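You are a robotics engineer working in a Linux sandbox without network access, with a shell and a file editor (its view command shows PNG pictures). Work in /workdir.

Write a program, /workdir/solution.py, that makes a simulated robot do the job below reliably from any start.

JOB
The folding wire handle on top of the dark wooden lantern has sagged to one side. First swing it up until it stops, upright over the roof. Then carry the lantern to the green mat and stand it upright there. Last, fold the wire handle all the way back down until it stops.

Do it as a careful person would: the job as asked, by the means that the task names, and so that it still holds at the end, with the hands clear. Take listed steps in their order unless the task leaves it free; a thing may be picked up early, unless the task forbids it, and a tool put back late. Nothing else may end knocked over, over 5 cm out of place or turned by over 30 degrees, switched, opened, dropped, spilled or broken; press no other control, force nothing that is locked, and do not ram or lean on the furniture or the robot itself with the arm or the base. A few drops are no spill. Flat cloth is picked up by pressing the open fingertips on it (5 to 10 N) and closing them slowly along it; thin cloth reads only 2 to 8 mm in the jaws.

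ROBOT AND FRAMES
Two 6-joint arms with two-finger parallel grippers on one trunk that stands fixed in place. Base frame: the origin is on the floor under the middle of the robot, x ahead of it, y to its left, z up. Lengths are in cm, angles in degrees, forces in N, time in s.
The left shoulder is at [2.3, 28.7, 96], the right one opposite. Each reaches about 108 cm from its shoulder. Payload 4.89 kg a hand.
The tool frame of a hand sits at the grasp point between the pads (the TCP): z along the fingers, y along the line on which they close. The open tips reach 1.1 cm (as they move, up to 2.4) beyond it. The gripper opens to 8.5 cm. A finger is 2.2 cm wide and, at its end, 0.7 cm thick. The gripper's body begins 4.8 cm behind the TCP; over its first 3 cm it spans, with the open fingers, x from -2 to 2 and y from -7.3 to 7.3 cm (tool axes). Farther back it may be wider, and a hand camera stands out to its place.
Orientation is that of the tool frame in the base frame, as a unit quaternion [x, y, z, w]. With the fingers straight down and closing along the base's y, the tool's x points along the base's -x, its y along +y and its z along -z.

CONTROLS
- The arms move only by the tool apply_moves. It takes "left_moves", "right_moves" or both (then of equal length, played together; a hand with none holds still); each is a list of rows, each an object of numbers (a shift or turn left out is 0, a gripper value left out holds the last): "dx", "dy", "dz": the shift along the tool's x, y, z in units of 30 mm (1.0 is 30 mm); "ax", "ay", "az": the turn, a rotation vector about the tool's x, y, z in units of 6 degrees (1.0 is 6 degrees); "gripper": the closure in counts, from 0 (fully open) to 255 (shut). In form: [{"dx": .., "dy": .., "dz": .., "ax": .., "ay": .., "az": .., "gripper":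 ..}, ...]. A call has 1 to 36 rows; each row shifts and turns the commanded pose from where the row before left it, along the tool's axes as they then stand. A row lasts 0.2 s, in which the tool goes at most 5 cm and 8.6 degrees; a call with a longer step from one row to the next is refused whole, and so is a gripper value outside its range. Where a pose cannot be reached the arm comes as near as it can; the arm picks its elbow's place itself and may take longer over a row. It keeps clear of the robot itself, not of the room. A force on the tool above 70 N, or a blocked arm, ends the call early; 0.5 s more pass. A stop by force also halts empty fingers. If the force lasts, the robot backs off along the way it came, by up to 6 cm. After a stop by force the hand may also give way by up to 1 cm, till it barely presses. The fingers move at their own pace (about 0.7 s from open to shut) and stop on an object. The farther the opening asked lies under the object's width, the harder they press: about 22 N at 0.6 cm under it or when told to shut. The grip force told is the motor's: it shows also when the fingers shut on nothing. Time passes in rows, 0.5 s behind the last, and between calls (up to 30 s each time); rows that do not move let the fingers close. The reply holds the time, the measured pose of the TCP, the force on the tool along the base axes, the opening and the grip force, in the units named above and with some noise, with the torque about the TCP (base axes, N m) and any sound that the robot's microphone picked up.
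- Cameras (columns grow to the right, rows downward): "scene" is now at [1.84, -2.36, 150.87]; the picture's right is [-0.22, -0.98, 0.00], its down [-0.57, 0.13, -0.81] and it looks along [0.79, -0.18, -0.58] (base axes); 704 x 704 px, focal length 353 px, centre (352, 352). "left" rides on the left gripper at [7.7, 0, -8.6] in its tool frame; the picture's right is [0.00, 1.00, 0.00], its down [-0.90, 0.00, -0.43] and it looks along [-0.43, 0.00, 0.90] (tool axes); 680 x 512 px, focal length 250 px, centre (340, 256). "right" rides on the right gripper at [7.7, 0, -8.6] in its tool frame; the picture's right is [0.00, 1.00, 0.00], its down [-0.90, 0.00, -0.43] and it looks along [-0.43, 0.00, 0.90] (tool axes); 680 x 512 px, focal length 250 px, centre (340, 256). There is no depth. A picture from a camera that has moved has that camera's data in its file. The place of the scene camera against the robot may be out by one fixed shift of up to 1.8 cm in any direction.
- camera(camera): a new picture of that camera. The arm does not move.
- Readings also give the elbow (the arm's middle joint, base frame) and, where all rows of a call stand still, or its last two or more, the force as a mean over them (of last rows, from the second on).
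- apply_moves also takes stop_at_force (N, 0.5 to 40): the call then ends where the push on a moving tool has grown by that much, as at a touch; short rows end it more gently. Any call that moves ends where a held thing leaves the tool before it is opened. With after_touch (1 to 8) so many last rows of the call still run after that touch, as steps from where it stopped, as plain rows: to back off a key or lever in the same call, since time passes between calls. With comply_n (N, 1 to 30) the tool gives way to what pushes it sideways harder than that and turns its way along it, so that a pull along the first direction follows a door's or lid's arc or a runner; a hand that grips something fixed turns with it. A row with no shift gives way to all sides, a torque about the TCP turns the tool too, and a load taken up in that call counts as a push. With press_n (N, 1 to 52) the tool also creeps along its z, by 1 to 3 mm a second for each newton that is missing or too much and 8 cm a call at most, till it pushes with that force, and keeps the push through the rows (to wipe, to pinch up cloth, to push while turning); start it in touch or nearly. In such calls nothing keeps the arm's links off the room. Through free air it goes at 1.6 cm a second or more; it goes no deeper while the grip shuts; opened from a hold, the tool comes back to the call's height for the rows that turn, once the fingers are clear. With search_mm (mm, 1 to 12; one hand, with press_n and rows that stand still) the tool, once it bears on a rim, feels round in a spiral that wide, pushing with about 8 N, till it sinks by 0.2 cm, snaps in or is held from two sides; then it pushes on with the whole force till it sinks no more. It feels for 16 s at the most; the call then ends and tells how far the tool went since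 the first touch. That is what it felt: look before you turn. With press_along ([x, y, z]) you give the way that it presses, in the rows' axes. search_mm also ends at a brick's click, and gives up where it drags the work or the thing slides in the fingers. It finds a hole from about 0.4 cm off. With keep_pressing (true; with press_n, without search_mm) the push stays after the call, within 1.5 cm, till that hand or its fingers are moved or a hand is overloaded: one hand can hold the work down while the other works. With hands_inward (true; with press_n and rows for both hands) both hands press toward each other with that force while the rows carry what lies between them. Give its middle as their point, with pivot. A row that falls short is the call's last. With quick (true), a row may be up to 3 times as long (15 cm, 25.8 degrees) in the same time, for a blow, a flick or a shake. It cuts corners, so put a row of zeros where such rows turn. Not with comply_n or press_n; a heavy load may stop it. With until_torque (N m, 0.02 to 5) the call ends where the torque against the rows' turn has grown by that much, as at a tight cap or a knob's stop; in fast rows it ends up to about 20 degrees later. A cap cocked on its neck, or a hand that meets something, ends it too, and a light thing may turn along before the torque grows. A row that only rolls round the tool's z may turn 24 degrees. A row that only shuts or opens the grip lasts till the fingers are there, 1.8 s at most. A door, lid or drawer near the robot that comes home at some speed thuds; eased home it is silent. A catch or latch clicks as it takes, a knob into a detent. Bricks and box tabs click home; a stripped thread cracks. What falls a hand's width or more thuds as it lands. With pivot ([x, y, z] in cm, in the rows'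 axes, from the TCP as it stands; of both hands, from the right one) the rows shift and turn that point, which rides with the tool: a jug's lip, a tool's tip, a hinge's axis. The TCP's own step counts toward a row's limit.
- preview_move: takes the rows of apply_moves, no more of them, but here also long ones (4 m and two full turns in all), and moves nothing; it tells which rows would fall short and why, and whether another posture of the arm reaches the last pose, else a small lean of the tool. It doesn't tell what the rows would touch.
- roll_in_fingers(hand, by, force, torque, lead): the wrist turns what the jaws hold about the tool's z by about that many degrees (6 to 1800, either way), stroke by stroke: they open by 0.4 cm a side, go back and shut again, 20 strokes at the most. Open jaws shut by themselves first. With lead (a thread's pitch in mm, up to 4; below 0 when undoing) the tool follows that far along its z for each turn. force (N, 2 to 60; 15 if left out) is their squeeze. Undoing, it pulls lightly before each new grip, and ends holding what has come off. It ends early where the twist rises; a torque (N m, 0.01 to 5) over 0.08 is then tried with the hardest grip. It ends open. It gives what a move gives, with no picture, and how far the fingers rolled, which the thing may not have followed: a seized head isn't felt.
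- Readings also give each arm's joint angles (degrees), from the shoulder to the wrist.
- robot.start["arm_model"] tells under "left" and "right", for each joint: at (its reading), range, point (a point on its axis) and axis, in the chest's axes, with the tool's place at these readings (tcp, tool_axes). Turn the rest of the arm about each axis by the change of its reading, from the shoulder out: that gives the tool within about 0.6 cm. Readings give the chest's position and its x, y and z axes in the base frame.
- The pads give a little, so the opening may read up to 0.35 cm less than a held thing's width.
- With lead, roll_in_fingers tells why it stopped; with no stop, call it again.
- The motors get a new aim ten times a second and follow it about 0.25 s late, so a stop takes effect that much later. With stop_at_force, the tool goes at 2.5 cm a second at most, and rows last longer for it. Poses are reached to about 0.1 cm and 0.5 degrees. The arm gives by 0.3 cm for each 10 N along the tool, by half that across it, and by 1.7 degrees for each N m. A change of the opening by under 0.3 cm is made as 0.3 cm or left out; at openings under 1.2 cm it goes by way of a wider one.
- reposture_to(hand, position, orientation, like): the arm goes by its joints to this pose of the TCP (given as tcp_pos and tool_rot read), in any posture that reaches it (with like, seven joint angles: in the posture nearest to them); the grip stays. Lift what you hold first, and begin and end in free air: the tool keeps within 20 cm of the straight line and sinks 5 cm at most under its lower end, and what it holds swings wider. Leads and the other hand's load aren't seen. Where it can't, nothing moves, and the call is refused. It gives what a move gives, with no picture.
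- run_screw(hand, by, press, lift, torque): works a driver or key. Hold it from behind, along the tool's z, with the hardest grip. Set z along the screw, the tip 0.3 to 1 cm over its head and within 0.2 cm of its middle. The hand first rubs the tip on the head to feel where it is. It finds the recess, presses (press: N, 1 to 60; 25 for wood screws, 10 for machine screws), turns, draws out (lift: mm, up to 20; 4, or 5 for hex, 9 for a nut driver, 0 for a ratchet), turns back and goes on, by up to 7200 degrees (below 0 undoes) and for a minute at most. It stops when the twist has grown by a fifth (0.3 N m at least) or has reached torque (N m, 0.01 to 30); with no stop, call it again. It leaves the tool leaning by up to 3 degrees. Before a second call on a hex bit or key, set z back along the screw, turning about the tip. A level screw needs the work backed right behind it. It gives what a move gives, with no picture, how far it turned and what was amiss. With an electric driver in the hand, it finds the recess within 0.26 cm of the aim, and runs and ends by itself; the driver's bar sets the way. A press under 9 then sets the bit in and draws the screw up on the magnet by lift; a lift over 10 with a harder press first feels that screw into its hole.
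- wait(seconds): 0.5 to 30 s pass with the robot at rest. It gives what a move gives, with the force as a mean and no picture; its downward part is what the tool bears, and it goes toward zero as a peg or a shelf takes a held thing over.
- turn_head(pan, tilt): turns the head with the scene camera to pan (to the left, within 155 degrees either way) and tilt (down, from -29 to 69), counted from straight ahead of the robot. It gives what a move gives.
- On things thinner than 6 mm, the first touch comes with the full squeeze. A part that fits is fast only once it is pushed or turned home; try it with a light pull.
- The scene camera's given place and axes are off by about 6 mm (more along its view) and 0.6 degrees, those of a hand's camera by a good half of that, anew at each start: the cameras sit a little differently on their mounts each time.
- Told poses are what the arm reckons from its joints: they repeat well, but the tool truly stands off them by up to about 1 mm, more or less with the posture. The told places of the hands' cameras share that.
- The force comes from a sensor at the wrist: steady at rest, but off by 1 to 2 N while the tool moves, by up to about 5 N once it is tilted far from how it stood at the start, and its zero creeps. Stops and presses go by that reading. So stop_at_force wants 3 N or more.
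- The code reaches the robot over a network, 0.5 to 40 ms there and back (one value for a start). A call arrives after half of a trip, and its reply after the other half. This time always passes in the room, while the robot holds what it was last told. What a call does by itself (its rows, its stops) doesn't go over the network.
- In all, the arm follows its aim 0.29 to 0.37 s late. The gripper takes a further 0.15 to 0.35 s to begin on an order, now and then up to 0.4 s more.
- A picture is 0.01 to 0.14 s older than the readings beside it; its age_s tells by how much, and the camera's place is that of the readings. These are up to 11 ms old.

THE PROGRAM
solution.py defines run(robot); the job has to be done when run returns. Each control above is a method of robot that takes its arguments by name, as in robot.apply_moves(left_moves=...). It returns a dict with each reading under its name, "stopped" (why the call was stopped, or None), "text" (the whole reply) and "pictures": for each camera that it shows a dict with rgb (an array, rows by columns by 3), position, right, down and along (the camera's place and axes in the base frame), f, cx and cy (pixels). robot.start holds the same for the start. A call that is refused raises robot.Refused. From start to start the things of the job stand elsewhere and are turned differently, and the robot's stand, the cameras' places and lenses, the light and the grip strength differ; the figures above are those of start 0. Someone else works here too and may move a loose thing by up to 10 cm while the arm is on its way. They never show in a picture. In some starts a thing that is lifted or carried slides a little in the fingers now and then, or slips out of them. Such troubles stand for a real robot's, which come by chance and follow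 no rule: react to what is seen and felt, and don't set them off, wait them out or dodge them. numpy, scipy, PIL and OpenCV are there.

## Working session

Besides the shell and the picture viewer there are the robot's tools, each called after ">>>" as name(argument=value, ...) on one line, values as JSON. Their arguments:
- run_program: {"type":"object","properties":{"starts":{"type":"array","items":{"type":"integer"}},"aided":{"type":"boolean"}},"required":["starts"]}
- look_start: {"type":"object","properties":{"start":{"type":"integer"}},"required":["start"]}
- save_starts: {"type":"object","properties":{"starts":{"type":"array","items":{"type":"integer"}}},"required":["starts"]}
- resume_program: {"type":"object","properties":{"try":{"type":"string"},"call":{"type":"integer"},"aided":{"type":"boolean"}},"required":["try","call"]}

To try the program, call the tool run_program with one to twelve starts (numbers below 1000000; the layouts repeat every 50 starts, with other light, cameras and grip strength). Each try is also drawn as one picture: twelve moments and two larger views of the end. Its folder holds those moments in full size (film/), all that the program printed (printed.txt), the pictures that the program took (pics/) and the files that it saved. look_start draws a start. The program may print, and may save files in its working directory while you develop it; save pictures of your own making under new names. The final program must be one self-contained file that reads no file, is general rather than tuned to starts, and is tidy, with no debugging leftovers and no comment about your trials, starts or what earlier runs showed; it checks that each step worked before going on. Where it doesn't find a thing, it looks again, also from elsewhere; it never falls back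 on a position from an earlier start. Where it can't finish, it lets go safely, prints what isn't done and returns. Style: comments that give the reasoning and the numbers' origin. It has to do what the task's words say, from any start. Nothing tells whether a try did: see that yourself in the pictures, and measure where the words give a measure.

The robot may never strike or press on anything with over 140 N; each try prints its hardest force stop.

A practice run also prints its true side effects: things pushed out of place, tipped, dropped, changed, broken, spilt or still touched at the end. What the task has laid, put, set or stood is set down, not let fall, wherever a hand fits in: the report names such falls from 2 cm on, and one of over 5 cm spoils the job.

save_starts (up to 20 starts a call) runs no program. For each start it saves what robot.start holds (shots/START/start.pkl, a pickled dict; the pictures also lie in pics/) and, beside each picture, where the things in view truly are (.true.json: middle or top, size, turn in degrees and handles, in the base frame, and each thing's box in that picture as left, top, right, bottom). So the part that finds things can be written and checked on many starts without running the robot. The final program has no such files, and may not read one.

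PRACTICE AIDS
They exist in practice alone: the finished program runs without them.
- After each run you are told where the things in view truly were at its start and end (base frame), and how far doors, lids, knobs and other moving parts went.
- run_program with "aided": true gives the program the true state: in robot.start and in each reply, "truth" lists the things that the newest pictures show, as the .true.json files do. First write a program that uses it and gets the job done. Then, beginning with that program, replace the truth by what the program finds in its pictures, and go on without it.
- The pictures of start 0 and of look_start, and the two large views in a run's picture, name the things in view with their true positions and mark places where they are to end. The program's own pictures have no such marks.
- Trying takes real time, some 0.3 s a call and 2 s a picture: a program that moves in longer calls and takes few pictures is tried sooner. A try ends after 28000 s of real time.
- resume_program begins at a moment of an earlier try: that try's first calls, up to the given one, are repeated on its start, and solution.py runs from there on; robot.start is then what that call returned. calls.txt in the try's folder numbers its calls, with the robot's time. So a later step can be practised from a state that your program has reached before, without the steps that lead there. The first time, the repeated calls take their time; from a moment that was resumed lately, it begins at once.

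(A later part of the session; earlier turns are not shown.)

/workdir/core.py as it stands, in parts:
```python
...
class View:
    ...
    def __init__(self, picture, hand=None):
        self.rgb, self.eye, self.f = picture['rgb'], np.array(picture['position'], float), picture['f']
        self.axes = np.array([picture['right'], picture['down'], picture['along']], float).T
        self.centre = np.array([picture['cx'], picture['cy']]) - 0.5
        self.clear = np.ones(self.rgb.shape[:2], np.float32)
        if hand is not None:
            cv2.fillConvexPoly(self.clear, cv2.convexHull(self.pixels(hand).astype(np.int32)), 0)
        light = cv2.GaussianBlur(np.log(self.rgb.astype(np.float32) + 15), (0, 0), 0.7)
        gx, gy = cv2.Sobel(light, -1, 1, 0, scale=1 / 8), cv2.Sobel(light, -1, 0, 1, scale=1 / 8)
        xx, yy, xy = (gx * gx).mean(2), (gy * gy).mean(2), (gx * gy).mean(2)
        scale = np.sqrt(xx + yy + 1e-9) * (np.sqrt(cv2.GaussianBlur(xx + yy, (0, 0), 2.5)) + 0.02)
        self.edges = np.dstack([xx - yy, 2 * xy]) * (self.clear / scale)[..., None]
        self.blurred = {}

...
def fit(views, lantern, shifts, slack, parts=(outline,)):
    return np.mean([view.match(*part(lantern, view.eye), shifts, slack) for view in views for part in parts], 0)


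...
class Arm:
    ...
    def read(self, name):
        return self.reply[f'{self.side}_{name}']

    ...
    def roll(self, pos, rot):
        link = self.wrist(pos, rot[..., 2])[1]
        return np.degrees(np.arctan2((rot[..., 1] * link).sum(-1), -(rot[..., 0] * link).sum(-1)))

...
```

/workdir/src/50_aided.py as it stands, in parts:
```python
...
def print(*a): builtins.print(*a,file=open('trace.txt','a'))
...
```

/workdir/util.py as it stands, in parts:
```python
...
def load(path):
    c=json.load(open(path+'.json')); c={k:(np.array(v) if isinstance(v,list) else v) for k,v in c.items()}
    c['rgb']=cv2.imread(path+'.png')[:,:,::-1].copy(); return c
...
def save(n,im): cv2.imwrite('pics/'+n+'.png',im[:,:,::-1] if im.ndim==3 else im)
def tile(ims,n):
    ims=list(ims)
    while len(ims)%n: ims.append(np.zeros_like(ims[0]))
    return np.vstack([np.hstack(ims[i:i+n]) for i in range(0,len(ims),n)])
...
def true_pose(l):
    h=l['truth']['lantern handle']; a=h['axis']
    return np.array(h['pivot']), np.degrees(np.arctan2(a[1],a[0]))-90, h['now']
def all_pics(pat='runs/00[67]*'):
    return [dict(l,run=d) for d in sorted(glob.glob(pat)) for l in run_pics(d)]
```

View /workdir/pics/a.png

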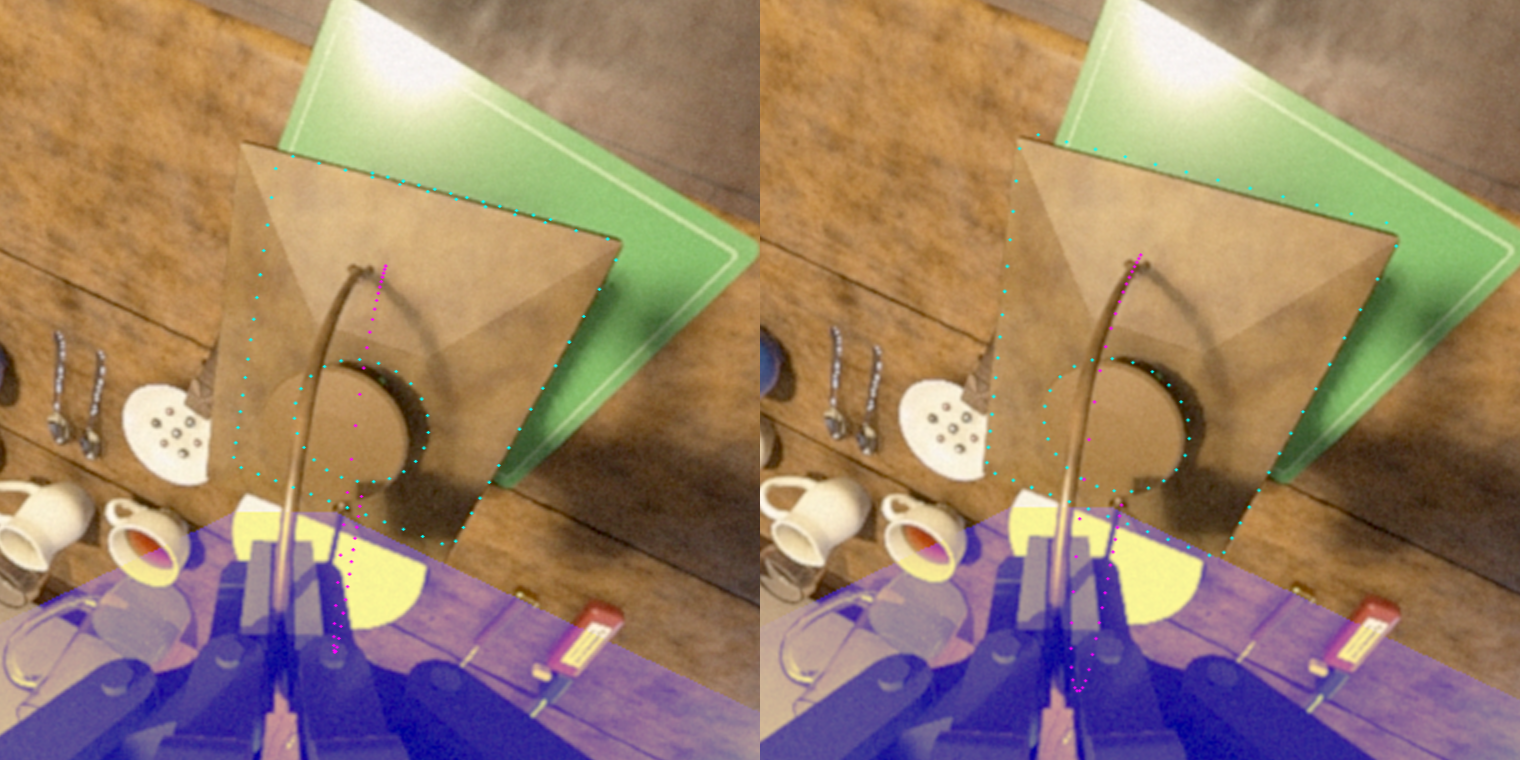

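```bash
cd /workdir && cat > src/10_head.py <<'E'
"""Swing the lantern's wire handle up, carry the lantern to the green mat, fold the handle down.

The lantern and the mat are found by laying their outlines over the edges in the pictures.
The handle is always pinched at the top of its bow. After each action the hand lets go and
looks again, and an action that hasn't worked is repeated from what is then seen.
Lengths are in cm, angles in degrees, forces in N, and places in the base frame.
"""
from dataclasses import dataclass, replace

import cv2
import numpy as np
from scipy.interpolate import CubicSpline
from scipy.spatial.transform import Rotation

UP = np.array([0.0, 0.0, 1.0])
TABLE_Z = 75.0  # A dining table. The search begins here; the lantern then gives the true height.

# The things' sizes, measured from pictures of them. The lantern's are taken from the middle of
# the handle's hinge, with y along the roof's longer side.
HINGE_HEIGHT = 18.1
BOXES = np.array([[(-6.45, -7.3, -1.25), (6.5, 8.0, -1.0)],  # eaves
                  [(-4.9, -4.9, -17.5), (4.9, 4.9, -1.25)],  # frame
                  [(-6.4, -6.4, -18.1), (6.4, 6.4, -17.5)]])  # foot
ROOF_PEAK = np.array([0, 0, 2.0])  # where the four ridges would meet
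CAP_RADIUS, CAP_RIM_Z, CAP_TOP_Z = 2.8, 2.5, 3.1
BODY_YAW = -11.3  # The hinge sits askew on the roof.
HANDLE_LENGTH = 12.27
HALF_BOW = np.array([(5.55, 0), (5.7, 3), (5.7, 6), (5.5, 8), (5.0, 9.6), (3.7, 10.95),
                     (2, 11.88), (0, HANDLE_LENGTH)])  # (y, z) along the upright wire
FOLDED = 88.0  # from upright to where the handle rests
WEIGHT = 6.4  # the lantern's, by the wrist sensor
MAT_SIZE = np.array([23.2, 17.2, 0.6])


class GiveUp(Exception):
    """The job can't be carried on."""


@dataclass(frozen=True)
class Pose:
    """Where a level thing is: the middle of the mat's top, or of the lantern's hinge.

    The hinge runs along the pose's y; angle is the handle's, from upright towards x.
    """
    pos: np.ndarray
    yaw: float
    angle: float = 0.0

    @property
    def axes(self):
        return turn('z', self.yaw)


def unit(v):
    return v / np.linalg.norm(v, axis=-1, keepdims=True)


def turn(axis, degrees):
    """Rotation matrices about the axis 'x', 'y' or 'z', one for each angle."""
    angles = np.asarray(degrees, float)
    matrices = Rotation.from_euler(axis, angles.reshape(-1, 1), degrees=True).as_matrix()
    return matrices.reshape(angles.shape + (3, 3))


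def grid(*values):
    """Every combination of the values, one to a row."""
    return np.stack(np.meshgrid(*values, indexing='ij'), -1).reshape(-1, len(values))
E
cat > src/20_see.py <<'E'


# ------------------------------------------------------------------------------------ shapes
# A shape takes a pose and a camera's place. It gives points on the lines that the camera
# should see, and the lines' directions there.

def line_points(lines, spacing):
    """Evenly spaced points on the lines (start, end), and the direction at each."""
    points, directions = [], []
    for start, end in np.array(lines, float):
        count = int(np.linalg.norm(end - start) / spacing)
        points += [start + (end - start) * (k + 0.5) / count for k in range(count)]
        directions += [unit(end - start)] * count
    return np.array(points), np.array(directions)


def box_edges(low, high):
    """Rows of (point, direction, one face's normal, the other's) along a box's 12 edges."""
    rows = []
    for along, b, c in (np.roll(np.eye(3), k, 0) for k in range(3)):
        for one, other in ((b, c), (b, -c), (-b, c), (-b, -c)):
            ends = [(low + high + (one + other + end) * (high - low)) / 2 for end in (-along, along)]
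            rows += [(point, along, one, other) for point in line_points([ends], 1)[0]]
    return np.array(rows)


def roof_lines():
    """The cap's rim, and the ridges as far as the cap leaves them in view (half way)."""
    ring = turn('z', np.arange(0, 360, 15))
    corners = grid(BOXES[0, :, 0], BOXES[0, :, 1], BOXES[0, 1:, 2])
    ridges, slopes = line_points([(corner, (corner + ROOF_PEAK) / 2) for corner in corners], 0.8)
    return (np.vstack([CAP_RIM_Z * UP + CAP_RADIUS * ring[..., 0], ridges]),
            np.vstack([ring[..., 1], slopes]))


def bow_points():
    """Points along the upright handle, about 0.8 cm apart."""
    knots = np.vstack([HALF_BOW, HALF_BOW[-2::-1] * (-1, 1)])
    run = np.r_[0, np.cumsum(np.linalg.norm(np.diff(knots, axis=0), axis=1))]
    return np.insert(CubicSpline(run, knots)(np.linspace(0, run[-1], 41)), 0, 0, axis=1)


BOX_EDGES = np.concatenate([box_edges(*box) for box in BOXES])
ROOF_POINTS, ROOF_DIRECTIONS = roof_lines()
BOW = bow_points()


def body_shape(lantern, eye):
    axes = turn('z', lantern.yaw + BODY_YAW)
    points, directions, one, other = BOX_EDGES.transpose(1, 0, 2)
    sight = (eye - lantern.pos) @ axes - points
    # Dark wood hardly shows against itself, so only the boxes' silhouettes count: edges with
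    # one face towards the camera and one away, and no box in the line of sight.
    keep = (sight * one).sum(1) * (sight * other).sum(1) < 0
    points, directions, sight = points[keep], directions[keep], sight[keep]
    crossings = (BOXES[:, :, None] - points) / np.where(abs(sight) < 1e-6, 1e-6, sight)
    enter, leave = crossings.min(1).max(-1), crossings.max(1).min(-1)
    keep = ~(leave > np.maximum(enter, 0) + 1e-4).any(0)
    return (np.vstack([points[keep], ROOF_POINTS]) @ axes.T + lantern.pos,
            np.vstack([directions[keep], ROOF_DIRECTIONS]) @ axes.T)


def handle_shape(lantern, _eye):
    points = BOW @ (lantern.axes @ turn('y', lantern.angle)).T + lantern.pos
    return points, unit(np.gradient(points, axis=0))


MAT_CORNERS = np.array([(1, 1, 0), (-1, 1, 0), (-1, -1, 0), (1, -1, 0)]) * MAT_SIZE / 2
MAT_POINTS, MAT_DIRECTIONS = line_points(list(zip(MAT_CORNERS, np.roll(MAT_CORNERS, 1, 0))), 1)


def mat_shape(mat, _eye):
    return MAT_POINTS @ mat.axes.T + mat.pos, MAT_DIRECTIONS @ mat.axes.T


# ------------------------------------------------------------------------------------ seeing

class View:
    """A picture with its camera and its edges."""

    def __init__(self, picture):
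        self.rgb, self.f = picture['rgb'], picture['f']
        self.eye = np.array(picture['position'], float)
        self.axes = np.array([picture['right'], picture['down'], picture['along']], float).T
        self.centre = np.array([picture['cx'], picture['cy']]) - 0.5
        self.clear = np.ones(self.rgb.shape[:2], np.float32)
        # Gradients of the logarithm don't depend on the light. They are scaled by their
        # surroundings, so that a faint edge counts nearly as much as a glaring one; the two
        # added constants keep the grain down. Their angles are doubled, so that dark on light
        # and light on dark are alike, and clutter cancels out.
        light = cv2.GaussianBlur(np.log(self.rgb.astype(np.float32) + 15), (0, 0), 0.7)
        gx, gy = (cv2.Sobel(light, -1, *order, scale=1 / 8) for order in ((1, 0), (0, 1)))
        xx, yy, xy = (gx * gx).mean(2), (gy * gy).mean(2), (gx * gy).mean(2)
        around = np.sqrt(cv2.GaussianBlur(xx + yy, (0, 0), 2.5)) + 0.02
        self.edges = np.dstack([xx - yy, 2 * xy]) / (np.sqrt(xx + yy + 1e-9) * around)[..., None]
        self.blurred = {}

    def pixels(self, points):
        local = (points - self.eye) @ self.axes
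        depth = np.maximum(local[..., 2:], 1)
        return (self.centre + self.f * local[..., :2] / depth).astype(np.float32)

    def sample(self, image, points):
        return cv2.remap(image, self.pixels(points), None, cv2.INTER_LINEAR)

    def hide(self, points):
        """Leave out the part of the picture that the points span."""
        cv2.fillConvexPoly(self.clear, cv2.convexHull(self.pixels(points).astype(np.int32)), 0)
        self.edges *= self.clear[..., None]
        self.blurred = {}

    def match(self, points, directions, shifts, slack):
        """For each shift of the lines, how well edges run along them within slack: up to 1."""
        blur = max(1.0, round(2 * slack * self.f / np.linalg.norm(points.mean(0) - self.eye)) / 2)
        if blur not in self.blurred:
            gain = np.float32(np.hypot(blur, 1.2) / 1.56)  # keeps the peak of a 1.2 px edge
            self.blurred[blur] = gain * cv2.GaussianBlur(self.edges, (0, 0), blur)
        du, dv = (self.pixels(points + 0.1 * directions) - self.pixels(points)).T
        length = np.hypot(du, dv) + 1e-6
        wanted = np.stack([dv * dv - du * du, -2 * du * dv], -1) / length[:, None]
        # Up to half of the lines may be out of sight without loss.
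        seen = max(self.sample(self.clear, points[None])[0] @ length, 0.5 * length.sum())
        found = self.sample(self.blurred[blur], points + shifts[:, None])
        return found.reshape(len(shifts), -1) @ wanted.ravel() / seen


def best_of(fits):
    return max(fits, key=lambda fit: fit[0])


def best_shift(views, shape, pose, shifts, slack):
    """The score and the pose after that one of the shifts which suits the views best."""
    scores = np.mean([view.match(*shape(pose, view.eye), shifts, slack) for view in views], 0)
    return scores.max(), replace(pose, pos=pose.pos + shifts[scores.argmax()])


def polish(views, shape, pose, free_height=False):
    """Climb to the nearest best fit in ever finer steps; gives its score and pose."""
    for step in (0.4, 0.2, 0.1, 0.05):
        steps = step * np.arange(-2, 3)
        shifts = grid(steps, steps, steps if free_height else [0])
        for _ in range(4):
            # 6 degrees move a corner of the roof by 1 cm.
            before, yaws = pose, pose.yaw + 6 * step * np.array([0, -1, 1])
            score, pose = best_of(best_shift(views, shape, replace(pose, yaw=yaw), shifts, step)
                                  for yaw in yaws)
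            if pose.yaw == before.yaw and np.array_equal(pose.pos, before.pos):
                break
    return score, pose


def search(views, shape, middles, step, count):
    """Rough poses that differ from each other, from the 12 cm squares round the middles.

    Both things look nearly the same after half a turn, so half a turn is searched.
    """
    steps = np.arange(-6 + step / 2, 6, step)
    shifts = grid(steps, steps, [0])
    fits = [best_shift(views, shape, Pose(middle, yaw), shifts, step / 2)
            for middle in middles for yaw in np.arange(0, 180, 6 * step)]
    poses = []
    for _, pose in sorted(fits, key=lambda fit: -fit[0]):
        if len(poses) < count and all(np.linalg.norm(pose.pos - other.pos) > 3
                                      or 20 < abs(pose.yaw - other.yaw) < 160 for other in poses):
            poses.append(pose)
    return poses


NEARBY = grid((-12, 0, 12), (-12, 0, 12), [0])  # covers a rough place and a move of 10 cm


def fit_lantern(views, near):
    """The lantern with its handle's angle, from close views; None if they don't show it."""
    score, lantern = best_of(
        polish(views, body_shape, replace(rough, yaw=rough.yaw + half_turn), free_height=True)
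        for rough in search(views, body_shape, near + NEARBY, 1, 4) for half_turn in (0, 180))
    # The wire shows as two edges 0.4 cm apart, and each view may miss it by half of that.
    play = grid(*[(-0.1, 0, 0.1)] * 3)
    handles = [replace(lantern, angle=angle) for angle in np.arange(-FOLDED, FOLDED + 1)]
    wire_score, lantern = best_of(
        (np.mean([best_shift([view], handle_shape, handle, play, 0.05)[0] for view in views]), handle)
        for handle in handles)
    fit_lantern.info = score, wire_score, min(best_shift([view], body_shape, lantern, play, 0.05)[0] for view in views)
    return lantern
E
cat src/10_head.py src/20_see.py > core.py
cat > dev.py <<'E'
import util, numpy as np, cv2, json, time, sys, glob
from util import load, true_pose, all_pics, run_pics, save, tile
from dataclasses import replace
import core as C
np.set_printoptions(precision=2,suppress=True,linewidth=160)
cv2.setNumThreads(1)
def hand_pts(pos,rot,w):
    return np.array(pos)+np.array([(x,s*y,z) for s in(-1,1) for x,y,z in ((1.5,w/2+1.1,2.6),(2.2,w/2+4,-3),(2.2,8,-6),(-2,8,-8))])@np.array(rot).T
FINGER=np.array([(1.0,5.1,-2.4),(1.0,5.07,1.1),(1.0,4.31,1.1),(-1.1,4.31,1.2),(-1.1,4.35,-2.4)])
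TP,TD=C.line_points([(a*(1,s,1),b*(1,s,1)) for s in(-1,1) for a,b in zip(FINGER,FINGER[1:])],0.2)
ERR=C.grid(np.arange(-10,11),np.arange(-10,11),np.arange(-18,19))/10
import os,pickle
CAL=pickle.load(open('cal.pkl','rb')) if os.path.exists('cal.pkl') else {}
def calibrate(pat='runs/00[67]*'):
    ev={}
    for l in all_pics(pat):
        if l['cam']=='scene': continue
        pos,rot,w=l['arms'][l['cam']]; rot=np.array(rot); k=l['run'],l['cam']
        if w>8.3: ev[k]=ev.get(k,0)+C.View(load(l['file'])).match(TP@rot.T+pos,TD@rot.T,ERR@rot.T,.07)
        CAL[l['file']]=rot@ERR[ev[k].argmax()]
    pickle.dump(CAL,open('cal.pkl','wb'))
def view(l):
    v=C.View(load(l['file']))
    if l['cam']!='scene': v.eye-=CAL[l['file']]; v.hide(hand_pts(*l['arms'][l['cam']]))
    return v
def truth(l): return C.Pose(*true_pose(l))
def draw(v,L,scale=2,size=150,shapes=None):
    im=(255*(v.rgb/255.)**.65).astype(np.uint8); im[v.clear==0,2]=150
    im=cv2.resize(im,None,fx=scale,fy=scale,interpolation=cv2.INTER_CUBIC)
    for part,col in zip(shapes or (C.body_shape,C.handle_shape),((0,255,255),(255,0,255))):
        for p in (v.pixels(part(L,v.eye)[0])+.5)*scale-.5: cv2.circle(im,(int(p[0]*8),int(p[1]*8)),8,col,-1,cv2.LINE_AA,3)
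    c=v.pixels(L.pos-2*C.UP)*scale
    return cv2.getRectSubPix(im,(int(2*size*scale),int(2*size*scale)),(float(c[0]),float(c[1])))
def pairs(pat='runs/00[67]*'):
    A=[l for l in all_pics(pat) if l['tag']=='look']
    return list(zip(A[::2],A[1::2]))
E
cat > t9.py <<'E'
from dev import *
t=time.time(); calibrate(); print(time.time()-t,len(CAL))
D=[]
for a,b in pairs():
    if a['truth']['wooden lantern']['tilt']>1: continue
    vs=[view(a),view(b)]; T=truth(b); s,L=C.polish(vs,C.body_shape,T,True)
    corners=C.grid(C.BOXES[0,:,0],C.BOXES[0,:,1],C.BOXES[0,1:,2]); ax=C.turn('z',L.yaw+C.BODY_YAW)
    G=C.grid(np.arange(-2,2.1,.25),[0],np.arange(0,4.1,.25)); row=[]
    for c in corners:
        sc=[]
        for g in G:
            P,Dd=C.line_points([(c,(c+g)/2)],.5); sc.append(np.mean([v.match(P@ax.T+L.pos,Dd@ax.T,np.zeros((1,3)),.1)[0] for v in vs]))
        row.append(sc)
    D.append(row)
D=np.mean(D,0)
for c,d in zip(corners,D): print(c,G[np.argsort(-d)[:4]].tolist(),np.sort(-d)[:4])
E
time python3 t9.py
```

```text
22.144091606140137 297
[-6.45 -7.3  -1.  ] [[-0.5, 0.0, 0.25], [-0.25, 0.0, 0.25], [-0.5, 0.0, 0.0], [-0.5, 0.0, 0.5]] [-0.24 -0.23 -0.23 -0.23]
[-6.45  8.   -1.  ] [[0.25, 0.0, 0.5], [0.25, 0.0, 0.25], [0.5, 0.0, 0.5], [0.5, 0.0, 0.25]] [-0.22 -0.22 -0.22 -0.22]
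[ 6.5 -7.3 -1. ] [[2.0, 0.0, 4.0], [2.0, 0.0, 3.75], [1.75, 0.0, 4.0], [2.0, 0.0, 3.5]] [-0.16 -0.15 -0.15 -0.13]
[ 6.5  8.  -1. ] [[2.0, 0.0, 4.0], [1.75, 0.0, 4.0], [2.0, 0.0, 3.75], [1.5, 0.0, 4.0]] [-0.25 -0.23 -0.23 -0.22]
real	0m42.110s
user	1m1.439s
sys	0m2.276s
```

```bash
cd /workdir && cat > t9.py <<'E'
from dev import *
np.set_printoptions(precision=0,linewidth=200)
D=[];ims=[]
RP,RD=C.ROOF_POINTS,C.ROOF_DIRECTIONS
C.ROOF_POINTS,C.ROOF_DIRECTIONS=RP[:24],RD[:24]
for l in all_pics():
    if l['cam']=='scene' or l['tag'] not in('look','hover','over') or 'lantern handle' not in l['fresh']: continue
    T=truth(l)
    if l['truth']['wooden lantern']['tilt']>1 or abs(T.angle)>20 or (l['tag']=='over' and l['arms'][l['cam']][2]>1): continue
    vs=[view(l)]; s,L=C.polish(vs,C.body_shape,T,True)
    corners=C.grid(C.BOXES[0,:,0],C.BOXES[0,:,1],C.BOXES[0,1:,2]); ax=C.turn('z',L.yaw+C.BODY_YAW)
    G=C.grid(np.arange(-3,3.1,.5),[0],np.arange(-.5,4.1,.5)); row=[]
    for c in corners:
        sc=[]
        for g in G:
            P,Dd=C.line_points([(c,(c+g)/2)],.5); sc.append(np.mean([v.match(P@ax.T+L.pos,Dd@ax.T,np.zeros((1,3)),.1)[0] for v in vs]))
        row.append(sc)
    D.append(row)
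    if l['tag']!='look' and len(ims)<15:
        g=C.grid(np.arange(-9,9,.06),np.arange(-9,9,.06),[-.5]).reshape(300,300,3)
        im=vs[0].sample(vs[0].rgb,g@ax.T+L.pos).astype(float); ims.append(np.clip(im/np.median(im[60:240,50:250])*100,0,255).astype(np.uint8))
D=np.mean(D,0)
for c,d in zip(corners,D): print(c.tolist()); print((100*d).reshape(13,-1).T.round().astype(int))
save('a',tile(ims,5))
E
time python3 t9.py
```

```text
[-6.45, -7.3, -1.0]
[[ 3  2  4  9 16 21 20 14  9  6  5  4  4]
 [ 3  2  4  9 18 24 21 13  9  6  5  4  4]
 [ 3  3  6 11 18 23 21 13  9  7  5  4  4]
 [ 4  5  8 13 18 20 19 14 11  7  6  5  4]
 [ 5  7 11 15 17 18 18 15 12  8  7  5  4]
 [ 8 10 14 16 15 16 17 15 12 10  8  6  5]
 [11 14 16 15 14 15 16 14 12 11  9  8  6]
 [15 16 16 15 14 14 15 14 12 11 10  9  8]
 [18 18 16 15 14 14 15 14 13 12 11 10  9]
 [19 18 16 15 15 15 16 15 14 13 12 11 10]]
[-6.45, 8.0, -1.0]
[[ 8  6  4  4  7 13 17 17 14 11  8  7  6]
 [ 9  6  4  4  7 14 20 19 15 10  7  6  6]
 [ 9  7  5  5  9 14 20 20 15 10  6  6  5]
 [10  9  8  8 10 14 18 19 15 10  7  5  4]
 [13 12 11 11 12 14 15 16 15 12  8  5  4]
 [15 14 14 13 13 12 13 14 15 12  9  6  4]
 [16 16 16 14 13 12 12 12 13 13 10  7  5]
 [16 16 16 15 14 13 11 11 12 12 11  8  6]
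 [16 16 16 16 15 14 12 11 11 11 11  9  7]
 [15 16 16 15 15 14 13 11 11 11 12 11  9]]
[6.5, -7.3, -1.0]
[[-2 -4 -4 -4 -3  1  8 15 14  7  4  4  4]
 [-2 -4 -5 -5 -2  3 12 18 13  6  3  4  5]
 [-3 -4 -4 -4  0  6 15 18 12  6  4  5  6]
 [-3 -4 -4 -2  3 10 16 15 10  7  6  6  8]
 [-3 -4 -2  1  6 13 14 12  9  8  8  8 11]
 [-3 -3  0  4 10 13 12 10  9  9  9 11 14]
 [-2  0  3  8 12 12 11 10 10 11 12 14 17]
 [ 0  2  7 11 12 11 10 11 12 13 13 16 20]
 [ 3  6 10 12 11 10 11 12 14 14 15 18 22]
 [ 7 10 12 13 11 11 12 14 15 15 16 20 23]]
[6.5, 8.0, -1.0]
[[-3 -2  1  4  7 10 10  9  7  5  1 -1 -1]
 [-4 -3  1  5  9 13 12  9  7  5  1 -2  0]
 [-4 -3  1  5 10 14 12  9  7  5  2  0  2]
 [-3 -2  2  6 10 13 11  9  7  6  4  3  5]
 [-2  0  3  6  9 10 10 10  8  7  6  7 10]
 [ 0  2  4  6  8  9  9 10 10  9  9 11 14]
 [ 2  3  5  6  7  7  8  9 11 12 13 15 18]
 [ 3  4  5  6  7  7  8  9 12 14 17 19 21]
 [ 5  5  6  7  8  7  8 11 14 16 19 22 24]
 [ 6  6  7  8  8  8 10 13 15 18 22 25 26]]
real	0m12.907s
user	0m12.896s
sys	0m0.156s
```

View /workdir/pics/a.png

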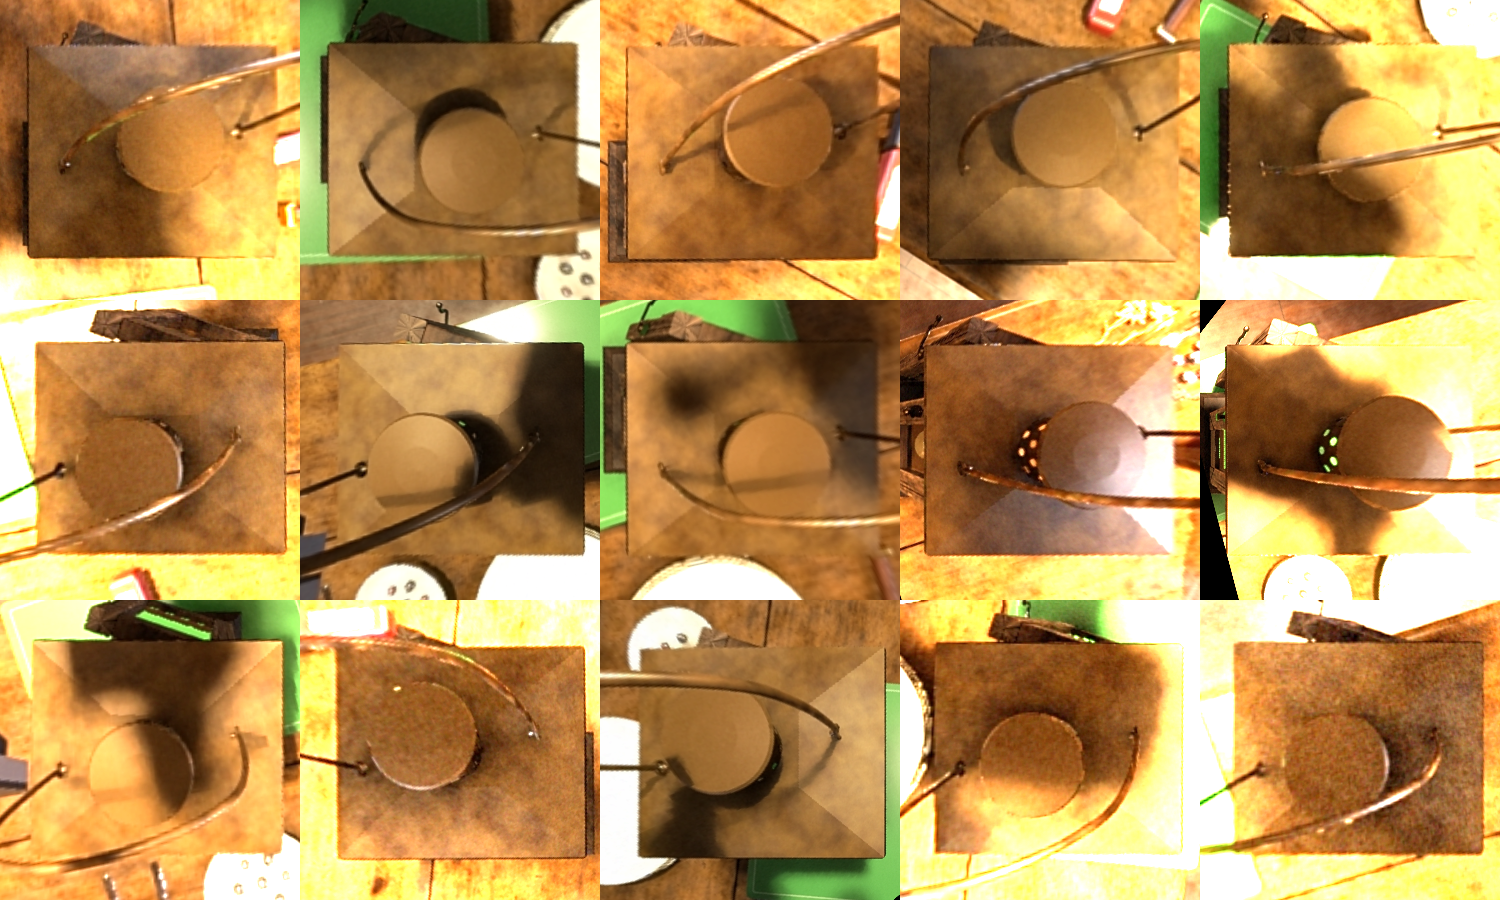

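```bash
cd /workdir && sed -i 's/ROOF_PEAK = np.array(\[0, 0, 2.0\])/ROOF_PEAK = np.array([0, 0, 0.25])/' src/10_head.py && cat src/10_head.py src/20_see.py > core.py && cat > t10.py <<'E'
from dev import *
RP,RD=C.ROOF_POINTS,C.ROOF_DIRECTIONS
rng=np.random.default_rng(0); R={}
def track(v,L):
    st=np.arange(-3,3.1,.4); sh=C.grid(st,st,st)
    s,L=C.best_of(C.best_shift([v],C.body_shape,replace(L,yaw=L.yaw+d),sh,.2) for d in (-6,-3,0,3,6))
    return C.polish([v],C.body_shape,L,True)
def multi(v,L):
    return C.best_of(C.polish([v],C.body_shape,replace(L,pos=L.pos+z*C.UP),False) for z in np.arange(-3,1.1,.4))
def fine(v,L):
    for step,n in ((.4,8),(.15,3),(.05,3)):
        st=step*np.arange(-n,n+1); sh=C.grid(st,st,st)
        s,L=C.best_of(C.best_shift([v],C.body_shape,replace(L,yaw=L.yaw+7*step*d),sh,step/2) for d in (-2,-1,0,1,2))
    return s,L
for l in all_pics():
    if l['cam']=='scene' or l['tag'] not in('hover','over') or 'lantern handle' not in l['fresh']: continue
    T=truth(l)
    if l['truth']['wooden lantern']['tilt']>5 or (l['tag']=='over' and l['arms'][l['cam']][2]>1): continue
    v=view(l)
    for k in range(2):
      S=replace(T,pos=T.pos+k*np.r_[rng.uniform(-1.5,1.5,2),rng.uniform(1,2.5)],yaw=T.yaw+k*rng.uniform(-5,5))
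      for n in (24,99):
        C.ROOF_POINTS,C.ROOF_DIRECTIONS=RP[:n],RD[:n]
        for name,f in (('polish',lambda v,L:C.polish([v],C.body_shape,L,True)),('fine',fine)):
            t=time.time(); s,L=f(v,S); R.setdefault((name,n,k,abs(T.angle)>40),[]).append([s,np.linalg.norm((L.pos-T.pos)[:2]),(L.pos-T.pos)[2],time.time()-t])
for k,r in sorted(R.items()):
    r=np.array(r); bad=(r[:,1]>.8)|(abs(r[:,2])>.9); print(k,len(r),'bad',bad.sum(),r[bad,0][:6],'score',np.percentile(r[~bad,0],[0,5,50]),'dz',np.percentile(r[~bad,2],[0,50,100]),'t %.2f'%r[:,3].mean())
E
time python3 t10.py
```

```text
('fine', 24, 0, False) 54 bad 0 [] score [0.54 0.58 0.69] dz [0.   0.25 0.55] t 0.11
('fine', 24, 0, True) 18 bad 0 [] score [0.6  0.61 0.67] dz [0.1 0.3 0.5] t 0.17
('fine', 24, 1, False) 54 bad 0 [] score [0.55 0.58 0.7 ] dz [-0.04  0.26  0.53] t 0.11
('fine', 24, 1, True) 18 bad 0 [] score [0.6  0.61 0.67] dz [0.11 0.31 0.52] t 0.17
('fine', 99, 0, False) 54 bad 1 [0.41] score [0.48 0.5  0.6 ] dz [0.   0.25 0.6 ] t 0.14
('fine', 99, 0, True) 18 bad 0 [] score [0.52 0.55 0.6 ] dz [0.1  0.3  0.55] t 0.20
('fine', 99, 1, False) 54 bad 0 [] score [0.48 0.49 0.6 ] dz [0.01 0.25 0.53] t 0.14
('fine', 99, 1, True) 18 bad 0 [] score [0.52 0.55 0.6 ] dz [0.11 0.33 0.52] t 0.20
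('polish', 24, 0, False) 54 bad 0 [] score [0.54 0.58 0.69] dz [-0.    0.25  0.5 ] t 0.02
('polish', 24, 0, True) 18 bad 0 [] score [0.6  0.6  0.67] dz [0.1 0.3 0.5] t 0.03
('polish', 24, 1, False) 54 bad 2 [0.4  0.34] score [0.54 0.58 0.69] dz [-0.04  0.27  0.53] t 0.02
('polish', 24, 1, True) 18 bad 0 [] score [0.6  0.6  0.67] dz [0.11 0.31 0.49] t 0.02
('polish', 99, 0, False) 54 bad 0 [] score [0.48 0.49 0.59] dz [0.   0.25 0.5 ] t 0.02
('polish', 99, 0, True) 18 bad 0 [] score [0.52 0.55 0.6 ] dz [0.1 0.3 0.5] t 0.02
('polish', 99, 1, False) 54 bad 2 [0.31 0.39] score [0.48 0.49 0.59] dz [0.01 0.25 0.53] t 0.02
('polish', 99, 1, True) 18 bad 0 [] score [0.52 0.55 0.6 ] dz [0.11 0.31 0.52] t 0.03
real	0m49.477s
user	1m36.148s
sys	0m1.835s
```

```bash
cd /workdir && python3 - <<'E'
s=open('src/10_head.py').read()
s=s.replace("ROOF_PEAK = np.array([0, 0, 0.25])  # where the four ridges would meet\n","")
open('src/10_head.py','w').write(s)
s=open('src/20_see.py').read()
a=s.index('def roof_lines'); b=s.index('def bow_points')
s=s[:a]+s[b:]
s=s.replace("ROOF_POINTS, ROOF_DIRECTIONS = roof_lines()\n","RING = turn('z', np.arange(0, 360, 15))\nRIM_POINTS, RIM_DIRECTIONS = CAP_RIM_Z * UP + CAP_RADIUS * RING[..., 0], RING[..., 1]\n").replace('ROOF_POINTS','RIM_POINTS').replace('ROOF_DIRECTIONS','RIM_DIRECTIONS')
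a=s.index('def polish'); b=s.index('def search')
s=s[:a]+'''def polish(views, shape, pose, free_height=False):
    """The score and the pose of the best fit within about 3.5 cm and 8 degrees of pose."""
    for step, count in ((0.4, 8), (0.15, 3), (0.05, 3)):
        steps = step * np.arange(-count, count + 1)
        shifts = grid(steps, steps, steps if free_height else [0])
        yaws = pose.yaw + DEGREES_PER_CM * step * np.arange(-2, 3)
        score, pose = best_of(best_shift(views, shape, replace(pose, yaw=yaw), shifts, step / 2)
                              for yaw in yaws)
    return score, pose


'''+s[b:]
s=s.replace("np.arange(0, 180, 6 * step)","np.arange(0, 180, DEGREES_PER_CM * step)")
s=s.replace("class View:","DEGREES_PER_CM = 6.0  # the turn that moves a corner of the roof by 1 cm\n\n\nclass View:")
s+='''

def lantern_places(view):
    """The likeliest places of the lantern in a far view, among those that the arms reach."""
    middles = grid(np.arange(60, 109, 12), np.arange(-48, 49, 12), [TABLE_Z + HINGE_HEIGHT])
    fits = [polish([view], body_shape, rough) for rough in search([view], body_shape, middles, 1, 8)]
    lantern_places.info = sorted(fits, key=lambda fit: -fit[0])
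    return [pose.pos for _, pose in sorted(fits, key=lambda fit: -fit[0])[:2]]


def is_green(view, points):
    """Which of the points show green. Wood has less green than red; the mat has a third more."""
    red, green, blue = np.moveaxis(view.sample(view.rgb, points).astype(float), -1, 0)
    return green > 1.1 * np.maximum(red, blue) + 4


def mat_places(view, height=TABLE_Z + MAT_SIZE[2]):
    """The middles of the green patches on the table that cover a tenth of the mat or more."""
    xs, ys = np.arange(50, 115), np.arange(-65, 66)
    table = grid(xs, ys, [height]).reshape(len(xs), len(ys), 3)
    count, labels = cv2.connectedComponents(is_green(view, table).astype(np.uint8))
    patches = [table[labels == label] for label in range(1, count)]
    return [patch.mean(0) for patch in patches if len(patch) > MAT_SIZE[0] * MAT_SIZE[1] / 10]


def fit_mat(views, height):
    """The mat, which may be partly hidden; None if the views don't show it."""
    middles = [place + shift for view in views for place in mat_places(view, height)
               for shift in grid((-6, 6), (-6, 6), [0])]
    fits = [polish(views, mat_shape, rough) for rough in search(views, mat_shape, middles, 0.75, 3)]
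    if not fits:
        return None
    score, mat = best_of(fits)
    border = mat_shape(mat, None)[0][None] - mat.pos
    inside, outside = (np.any([is_green(view, mat.pos + scale * border) for view in views], 0).mean() for scale in (0.85, 1.15))
    fit_mat.info = score, max(best_shift([v], mat_shape, mat, grid(*[(-0.2, 0, 0.2)] * 3), .05)[0] for v in views), inside, outside
    return mat
'''
open('src/20_see.py','w').write(s)
s=open('dev.py').read()
s=s.replace("[(1.0,5.1,-2.4),(1.0,5.07,1.1),(1.0,4.31,1.1),(-1.1,4.31,1.2),(-1.1,4.35,-2.4)]","[(1.0,5.05,-2.4),(1.0,5.0,1.1),(1.0,4.25,1.1),(-1.1,4.25,1.15),(-1.1,4.3,-2.4)]")
open('dev.py','w').write(s)
E
cat src/10_head.py src/20_see.py > core.py
cat > t11.py <<'E'
from dev import *
if len(sys.argv)>1: calibrate()
rng=np.random.default_rng(0); R=[];M=[];F=[]
for a,b in pairs():
    if a['truth']['wooden lantern']['tilt']>3: continue
    vs=[view(a),view(b)]; T=truth(b); t=time.time()
    L=C.fit_lantern(vs,np.r_[T.pos[:2]+rng.uniform(-10,10,2),93.1]); t=time.time()-t
    row=[*(L.pos-T.pos),(L.yaw-T.yaw+180)%360-180,L.angle-T.angle,*C.fit_lantern.info,t]; R.append(row)
    if np.linalg.norm(row[:3])>.7 or abs(row[3])>2 or abs(row[4])>2.5: print(b['file'],np.array(row))
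    if len(R)%3==0:
        near=np.r_[T.pos[:2]+(0,26*rng.choice([-1,1])) if len(R)%2 else T.pos[:2]+(26,0),93.1]; C.fit_lantern(vs,near); F.append(C.fit_lantern.info)
    m=b['truth']['table mat']; t=time.time(); mat=C.fit_mat(vs,75.6); top=m.get('top',m.get('centre'))
    if mat is None: print(b['file'],'no mat',top,T.pos); continue
    row=[*(mat.pos-top)[:2],(mat.yaw-m['yaw']+90)%180-90,*C.fit_mat.info,time.time()-t,np.linalg.norm((T.pos-top)[:2])]; M.append(row)
    if np.linalg.norm(row[:2])>1 or row[5]<.5 or row[4]<.5: print(b['file'],'mat',np.array(row))
P=lambda R:print(np.percentile(R,[0,5,50,95,100],axis=0))
print('dx dy dz yaw ang score wire minscore t');P(R);print('false');P(F);print('mat dx dy yaw score best in out t');P(M)
E
time python3 t11.py cal
```

```text
runs/006_start0/pics/010_left mat [-2.09 -2.25  0.    0.55  0.57  1.    0.44  0.58 26.85]
runs/006_start0/pics/031_left mat [-2.08 -2.35 -0.3   0.52  0.55  1.    0.46  0.59 26.34]
runs/006_start0/pics/056_right mat [ 1.88 -2.85 -0.3   0.47  0.51  0.51  0.41  0.61  0.32]
runs/006_start0/pics/073_right mat [-1.45  2.93  0.6   0.43  0.46  0.78  0.33  0.6   0.32]
runs/006_start12/pics/010_left mat [-2.31  2.61  0.    0.29  0.58  1.    0.46  0.34 59.73]
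runs/006_start12/pics/027_left mat [-2.36  2.63  0.    0.28  0.57  1.    0.46  0.33 59.59]
runs/006_start12/pics/053_right mat [  1.76  -5.14 -90.     0.29   0.58   0.8    0.23   0.35  36.6 ]
runs/006_start12/pics/077_right mat [-2.71  2.68  0.    0.5   0.57  0.81  0.33  0.59  0.3 ]
runs/006_start12/pics/093_right mat [-2.67  2.67  0.    0.51  0.59  0.79  0.33  0.63  0.3 ]
runs/006_start14/pics/009_left mat [ -1.7    6.06 -89.7    0.54   0.64   0.79   0.24   0.63  35.2 ]
runs/006_start14/pics/027_left mat [ -1.74   6.03 -90.     0.53   0.63   0.79   0.24   0.63  35.24]
runs/006_start14/pics/054_right mat [-2.44  2.77  0.6   0.5   0.54  0.74  0.3   0.6   1.26]
runs/006_start14/pics/071_right mat [-2.39  2.81  0.6   0.51  0.54  0.74  0.3   0.62  1.6 ]
runs/006_start3/pics/010_left mat [  0.86   5.83 -89.4    0.29   0.55   0.89   0.24   0.37  62.43]
runs/006_start3/pics/028_left mat [  2.02   5.93 -88.5    0.37   0.52   0.75   0.24   0.35  62.25]
runs/006_start3/pics/054_right mat [  0.44   6.06 -90.     0.42   0.51   0.61   0.05   0.65   1.6 ]
runs/006_start3/pics/071_right mat [  1.46   6.11 -90.     0.43   0.46   0.56   0.06   0.8    1.46]
runs/007_start1/pics/009_left mat [ 1.81  3.27  0.7   0.61  0.76  1.    0.47  0.63 45.11]
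runs/007_start1/pics/030_left mat [ 1.88  3.28  0.7   0.57  0.65  1.    0.47  0.64 45.24]
runs/007_start1/pics/056_right mat [-0.95 -1.86  0.4   0.45  0.48  0.84  0.35  0.59  1.33]
runs/007_start1/pics/075_right mat [-0.92 -1.85  0.1   0.44  0.46  0.79  0.34  0.59  1.1 ]
runs/007_start10/pics/009_left mat [  0.5    6.22 -90.     0.56   0.6    0.99   0.23   0.57  33.04]
runs/007_start10/pics/030_left mat [  0.4    6.17 -90.     0.52   0.59   0.9    0.23   0.56  32.91]
runs/007_start10/pics/046_left mat [-2.42  3.01  0.    0.53  0.57  1.    0.47  0.59 32.4 ]
runs/007_start10/pics/063_left mat [ 2.16 -2.4  -1.2   0.46  0.47  1.    0.46  0.59 32.4 ]
runs/007_start10/pics/088_right mat [-1.64  2.6   0.    0.46  0.47  0.75  0.28  0.62  1.46]
runs/007_start10/pics/108_right mat [-1.74  2.83  0.6   0.46  0.54  0.7   0.26  0.6   1.43]
runs/007_start15/pics/009_left mat [-0.41  6.15 89.7   0.57  0.68  0.91  0.24  0.61 46.81]
runs/007_start15/pics/030_left mat [ -0.41   6.2  -89.7    0.6    0.71   0.79   0.24   0.61  46.5 ]
runs/007_start15/pics/056_right mat [-2.38  2.82  0.    0.46  0.48  0.81  0.3   0.6   0.89]
runs/007_start15/pics/076_right mat [ 0.63  5.82 89.7   0.41  0.45  0.61  0.12  0.58  1.34]
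runs/007_start17/pics/009_left mat [ 3.56  2.53  1.2   0.53  0.68  1.    0.46  0.6  37.53]
runs/007_start17/pics/030_left mat [ 2.49  2.48  0.3   0.55  0.69  1.    0.46  0.6  36.62]
runs/007_start17/pics/056_right mat [  0.8   -5.71 -88.8    0.5    0.54   0.72   0.05   0.6    0.36]
runs/007_start17/pics/079_right mat [  0.86  -5.72 -89.1    0.53   0.58   0.76   0.07   0.59   0.81]
runs/007_start18/pics/010_left mat [ -0.82  -5.41 -89.7    0.56   0.62   0.79   0.24   0.56  25.94]
runs/007_start18/pics/034_left mat [ 1.88 -5.48 89.7   0.43  0.53  0.76  0.23  0.56 25.87]
runs/007_start18/pics/060_right mat [  0.88  -5.63 -89.4    0.42   0.46   0.57   0.07   0.56   1.66]
runs/007_start18/pics/080_right mat [  1.77  -5.65 -90.     0.47   0.55   0.54   0.06   0.56   1.75]
runs/007_start2/pics/010_left mat [ 0.27 -6.52 89.1   0.55  0.6   1.    0.24  0.59 26.99]
runs/007_start2/pics/034_left mat [ 0.16 -6.45 89.1   0.63  0.65  1.    0.24  0.56 26.04]
runs/007_start2/pics/059_right mat [ -0.56  -5.78 -88.9    0.48   0.52   0.79   0.24   0.58  22.05]
runs/007_start2/pics/079_right mat [ 2.25 -0.98  1.1   0.48  0.52  1.    0.39  0.65 21.65]
runs/007_start2/pics/101_right mat [-1.58  3.11  1.4   0.45  0.51  0.66  0.21  0.65  0.61]
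runs/007_start2/pics/120_right mat [-2.48  2.91  0.5   0.48  0.53  0.68  0.3   0.64  1.12]
runs/007_start4/pics/010_left mat [18.86 -0.36 -1.5   0.52  0.63  0.    0.31  0.59 48.83]
runs/007_start4/pics/030_left mat [18.08 20.9   9.6   0.38  0.51  0.    0.09  0.62 48.88]
runs/007_start4/pics/057_right mat [-2.03  2.63  0.    0.45  0.49  0.71  0.31  0.61  1.35]
runs/007_start4/pics/077_right mat [-2.02  2.64  0.    0.48  0.53  0.69  0.31  0.6   1.26]
runs/007_start5/pics/010_left mat [ 1.66  5.79 89.2   0.54  0.57  1.    0.23  0.61 32.55]
runs/007_start5/pics/030_left mat [ 1.63  5.9  89.8   0.49  0.5   1.    0.23  0.56 32.76]
runs/007_start5/pics/057_right mat [ 1.25 -6.03 89.5   0.44  0.48  0.55  0.07  0.57  1.25]
runs/007_start5/pics/076_right mat [-1.32 -1.71 -0.5   0.45  0.5   0.72  0.33  0.58  1.36]
runs/007_start6/pics/010_left mat [ 2.45  3.    0.    0.54  0.6   1.    0.47  0.61 42.65]
runs/007_start6/pics/030_left mat [ 2.46  3.02  0.3   0.62  0.77  1.    0.47  0.58 42.63]
runs/007_start6/pics/057_right mat [-1.98 -2.94  0.    0.47  0.48  0.8   0.31  0.56  0.76]
runs/007_start6/pics/078_right mat [  1.03   5.82 -90.     0.46   0.5    0.62   0.1    0.56   0.85]
runs/007_start7/pics/009_left mat [  0.78   5.45 -89.7    0.52   0.57   1.     0.24   0.58  39.23]
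runs/007_start7/pics/030_left mat [ -0.86   5.62 -90.     0.51   0.58   1.     0.24   0.55  38.98]
runs/007_start7/pics/056_right mat [-2.07 -2.04  0.    0.48  0.5   0.76  0.31  0.57  0.4 ]
runs/007_start7/pics/076_right mat [-4.34  2.62  0.    0.43  0.48  0.45  0.28  0.59  0.22]
runs/007_start8/pics/009_left mat [-1.04  6.16 89.7   0.6   0.68  0.79  0.24  0.58 43.34]
runs/007_start8/pics/030_left mat [-0.93  6.17 89.4   0.62  0.69  0.79  0.23  0.58 43.33]
runs/007_start8/pics/056_right mat [-1.57 -2.08  0.3   0.41  0.48  0.74  0.3   0.58  0.22]
runs/007_start8/pics/076_right mat [-2.58  2.94  0.3   0.48  0.59  0.69  0.26  0.56  0.91]
runs/007_start9/pics/010_left mat [ -0.95  -5.74 -89.1    0.49   0.51   0.79   0.24   0.53  31.5 ]
runs/007_start9/pics/034_left mat [  1.94  -5.82 -90.     0.48   0.55   0.76   0.23   0.54  30.62]
runs/007_start9/pics/060_right mat [-1.09 -2.58  0.    0.47  0.49  0.78  0.35  0.53  1.66]
runs/007_start9/pics/080_right mat [-2.07  3.06 -0.3   0.4   0.5   0.74  0.33  0.54  2.06]
runs/007_start9/pics/100_right mat [-1.07 -2.57  0.3   0.48  0.52  0.79  0.35  0.54  2.69]
runs/007_start9/pics/119_right mat [-2.   -2.58  0.3   0.47  0.53  0.79  0.33  0.56  2.66]
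dx dy dz yaw ang score wire minscore t
[[-0.22 -0.3  -0.1  -1.06 -2.3   0.49  0.44  0.47  2.52]
 [-0.07 -0.26 -0.05 -0.45 -1.45  0.54  0.54  0.52  2.63]
 [ 0.1   0.07  0.25  0.05  0.    0.62  0.67  0.6   2.92]
 [ 0.26  0.28  0.45  0.58  1.3   0.7   0.83  0.69  3.22]
 [ 0.34  0.35  0.5   0.71  2.    0.73  0.89  0.7   3.38]]
false
[[0.2  0.01 0.05]
 [0.2  0.04 0.11]
 [0.23 0.25 0.18]
 [0.28 0.37 0.26]
 [0.31 0.4  0.26]]
mat dx dy yaw score best in out t
[[ -4.34  -6.52 -90.     0.28   0.45   0.     0.05   0.33   0.22]
 [ -2.53  -5.8  -90.     0.33   0.46   0.52   0.07   0.36   0.31]
 [ -0.82   2.64   0.     0.48   0.54   0.79   0.28   0.59  22.05]
 [  2.47   6.17  89.7    0.61   0.69   1.     0.47   0.64  54.23]
 [ 18.86  20.9   89.8    0.63   0.77   1.     0.47   0.8   62.43]]
real	5m51.129s
user	9m56.728s
sys	0m7.284s
```

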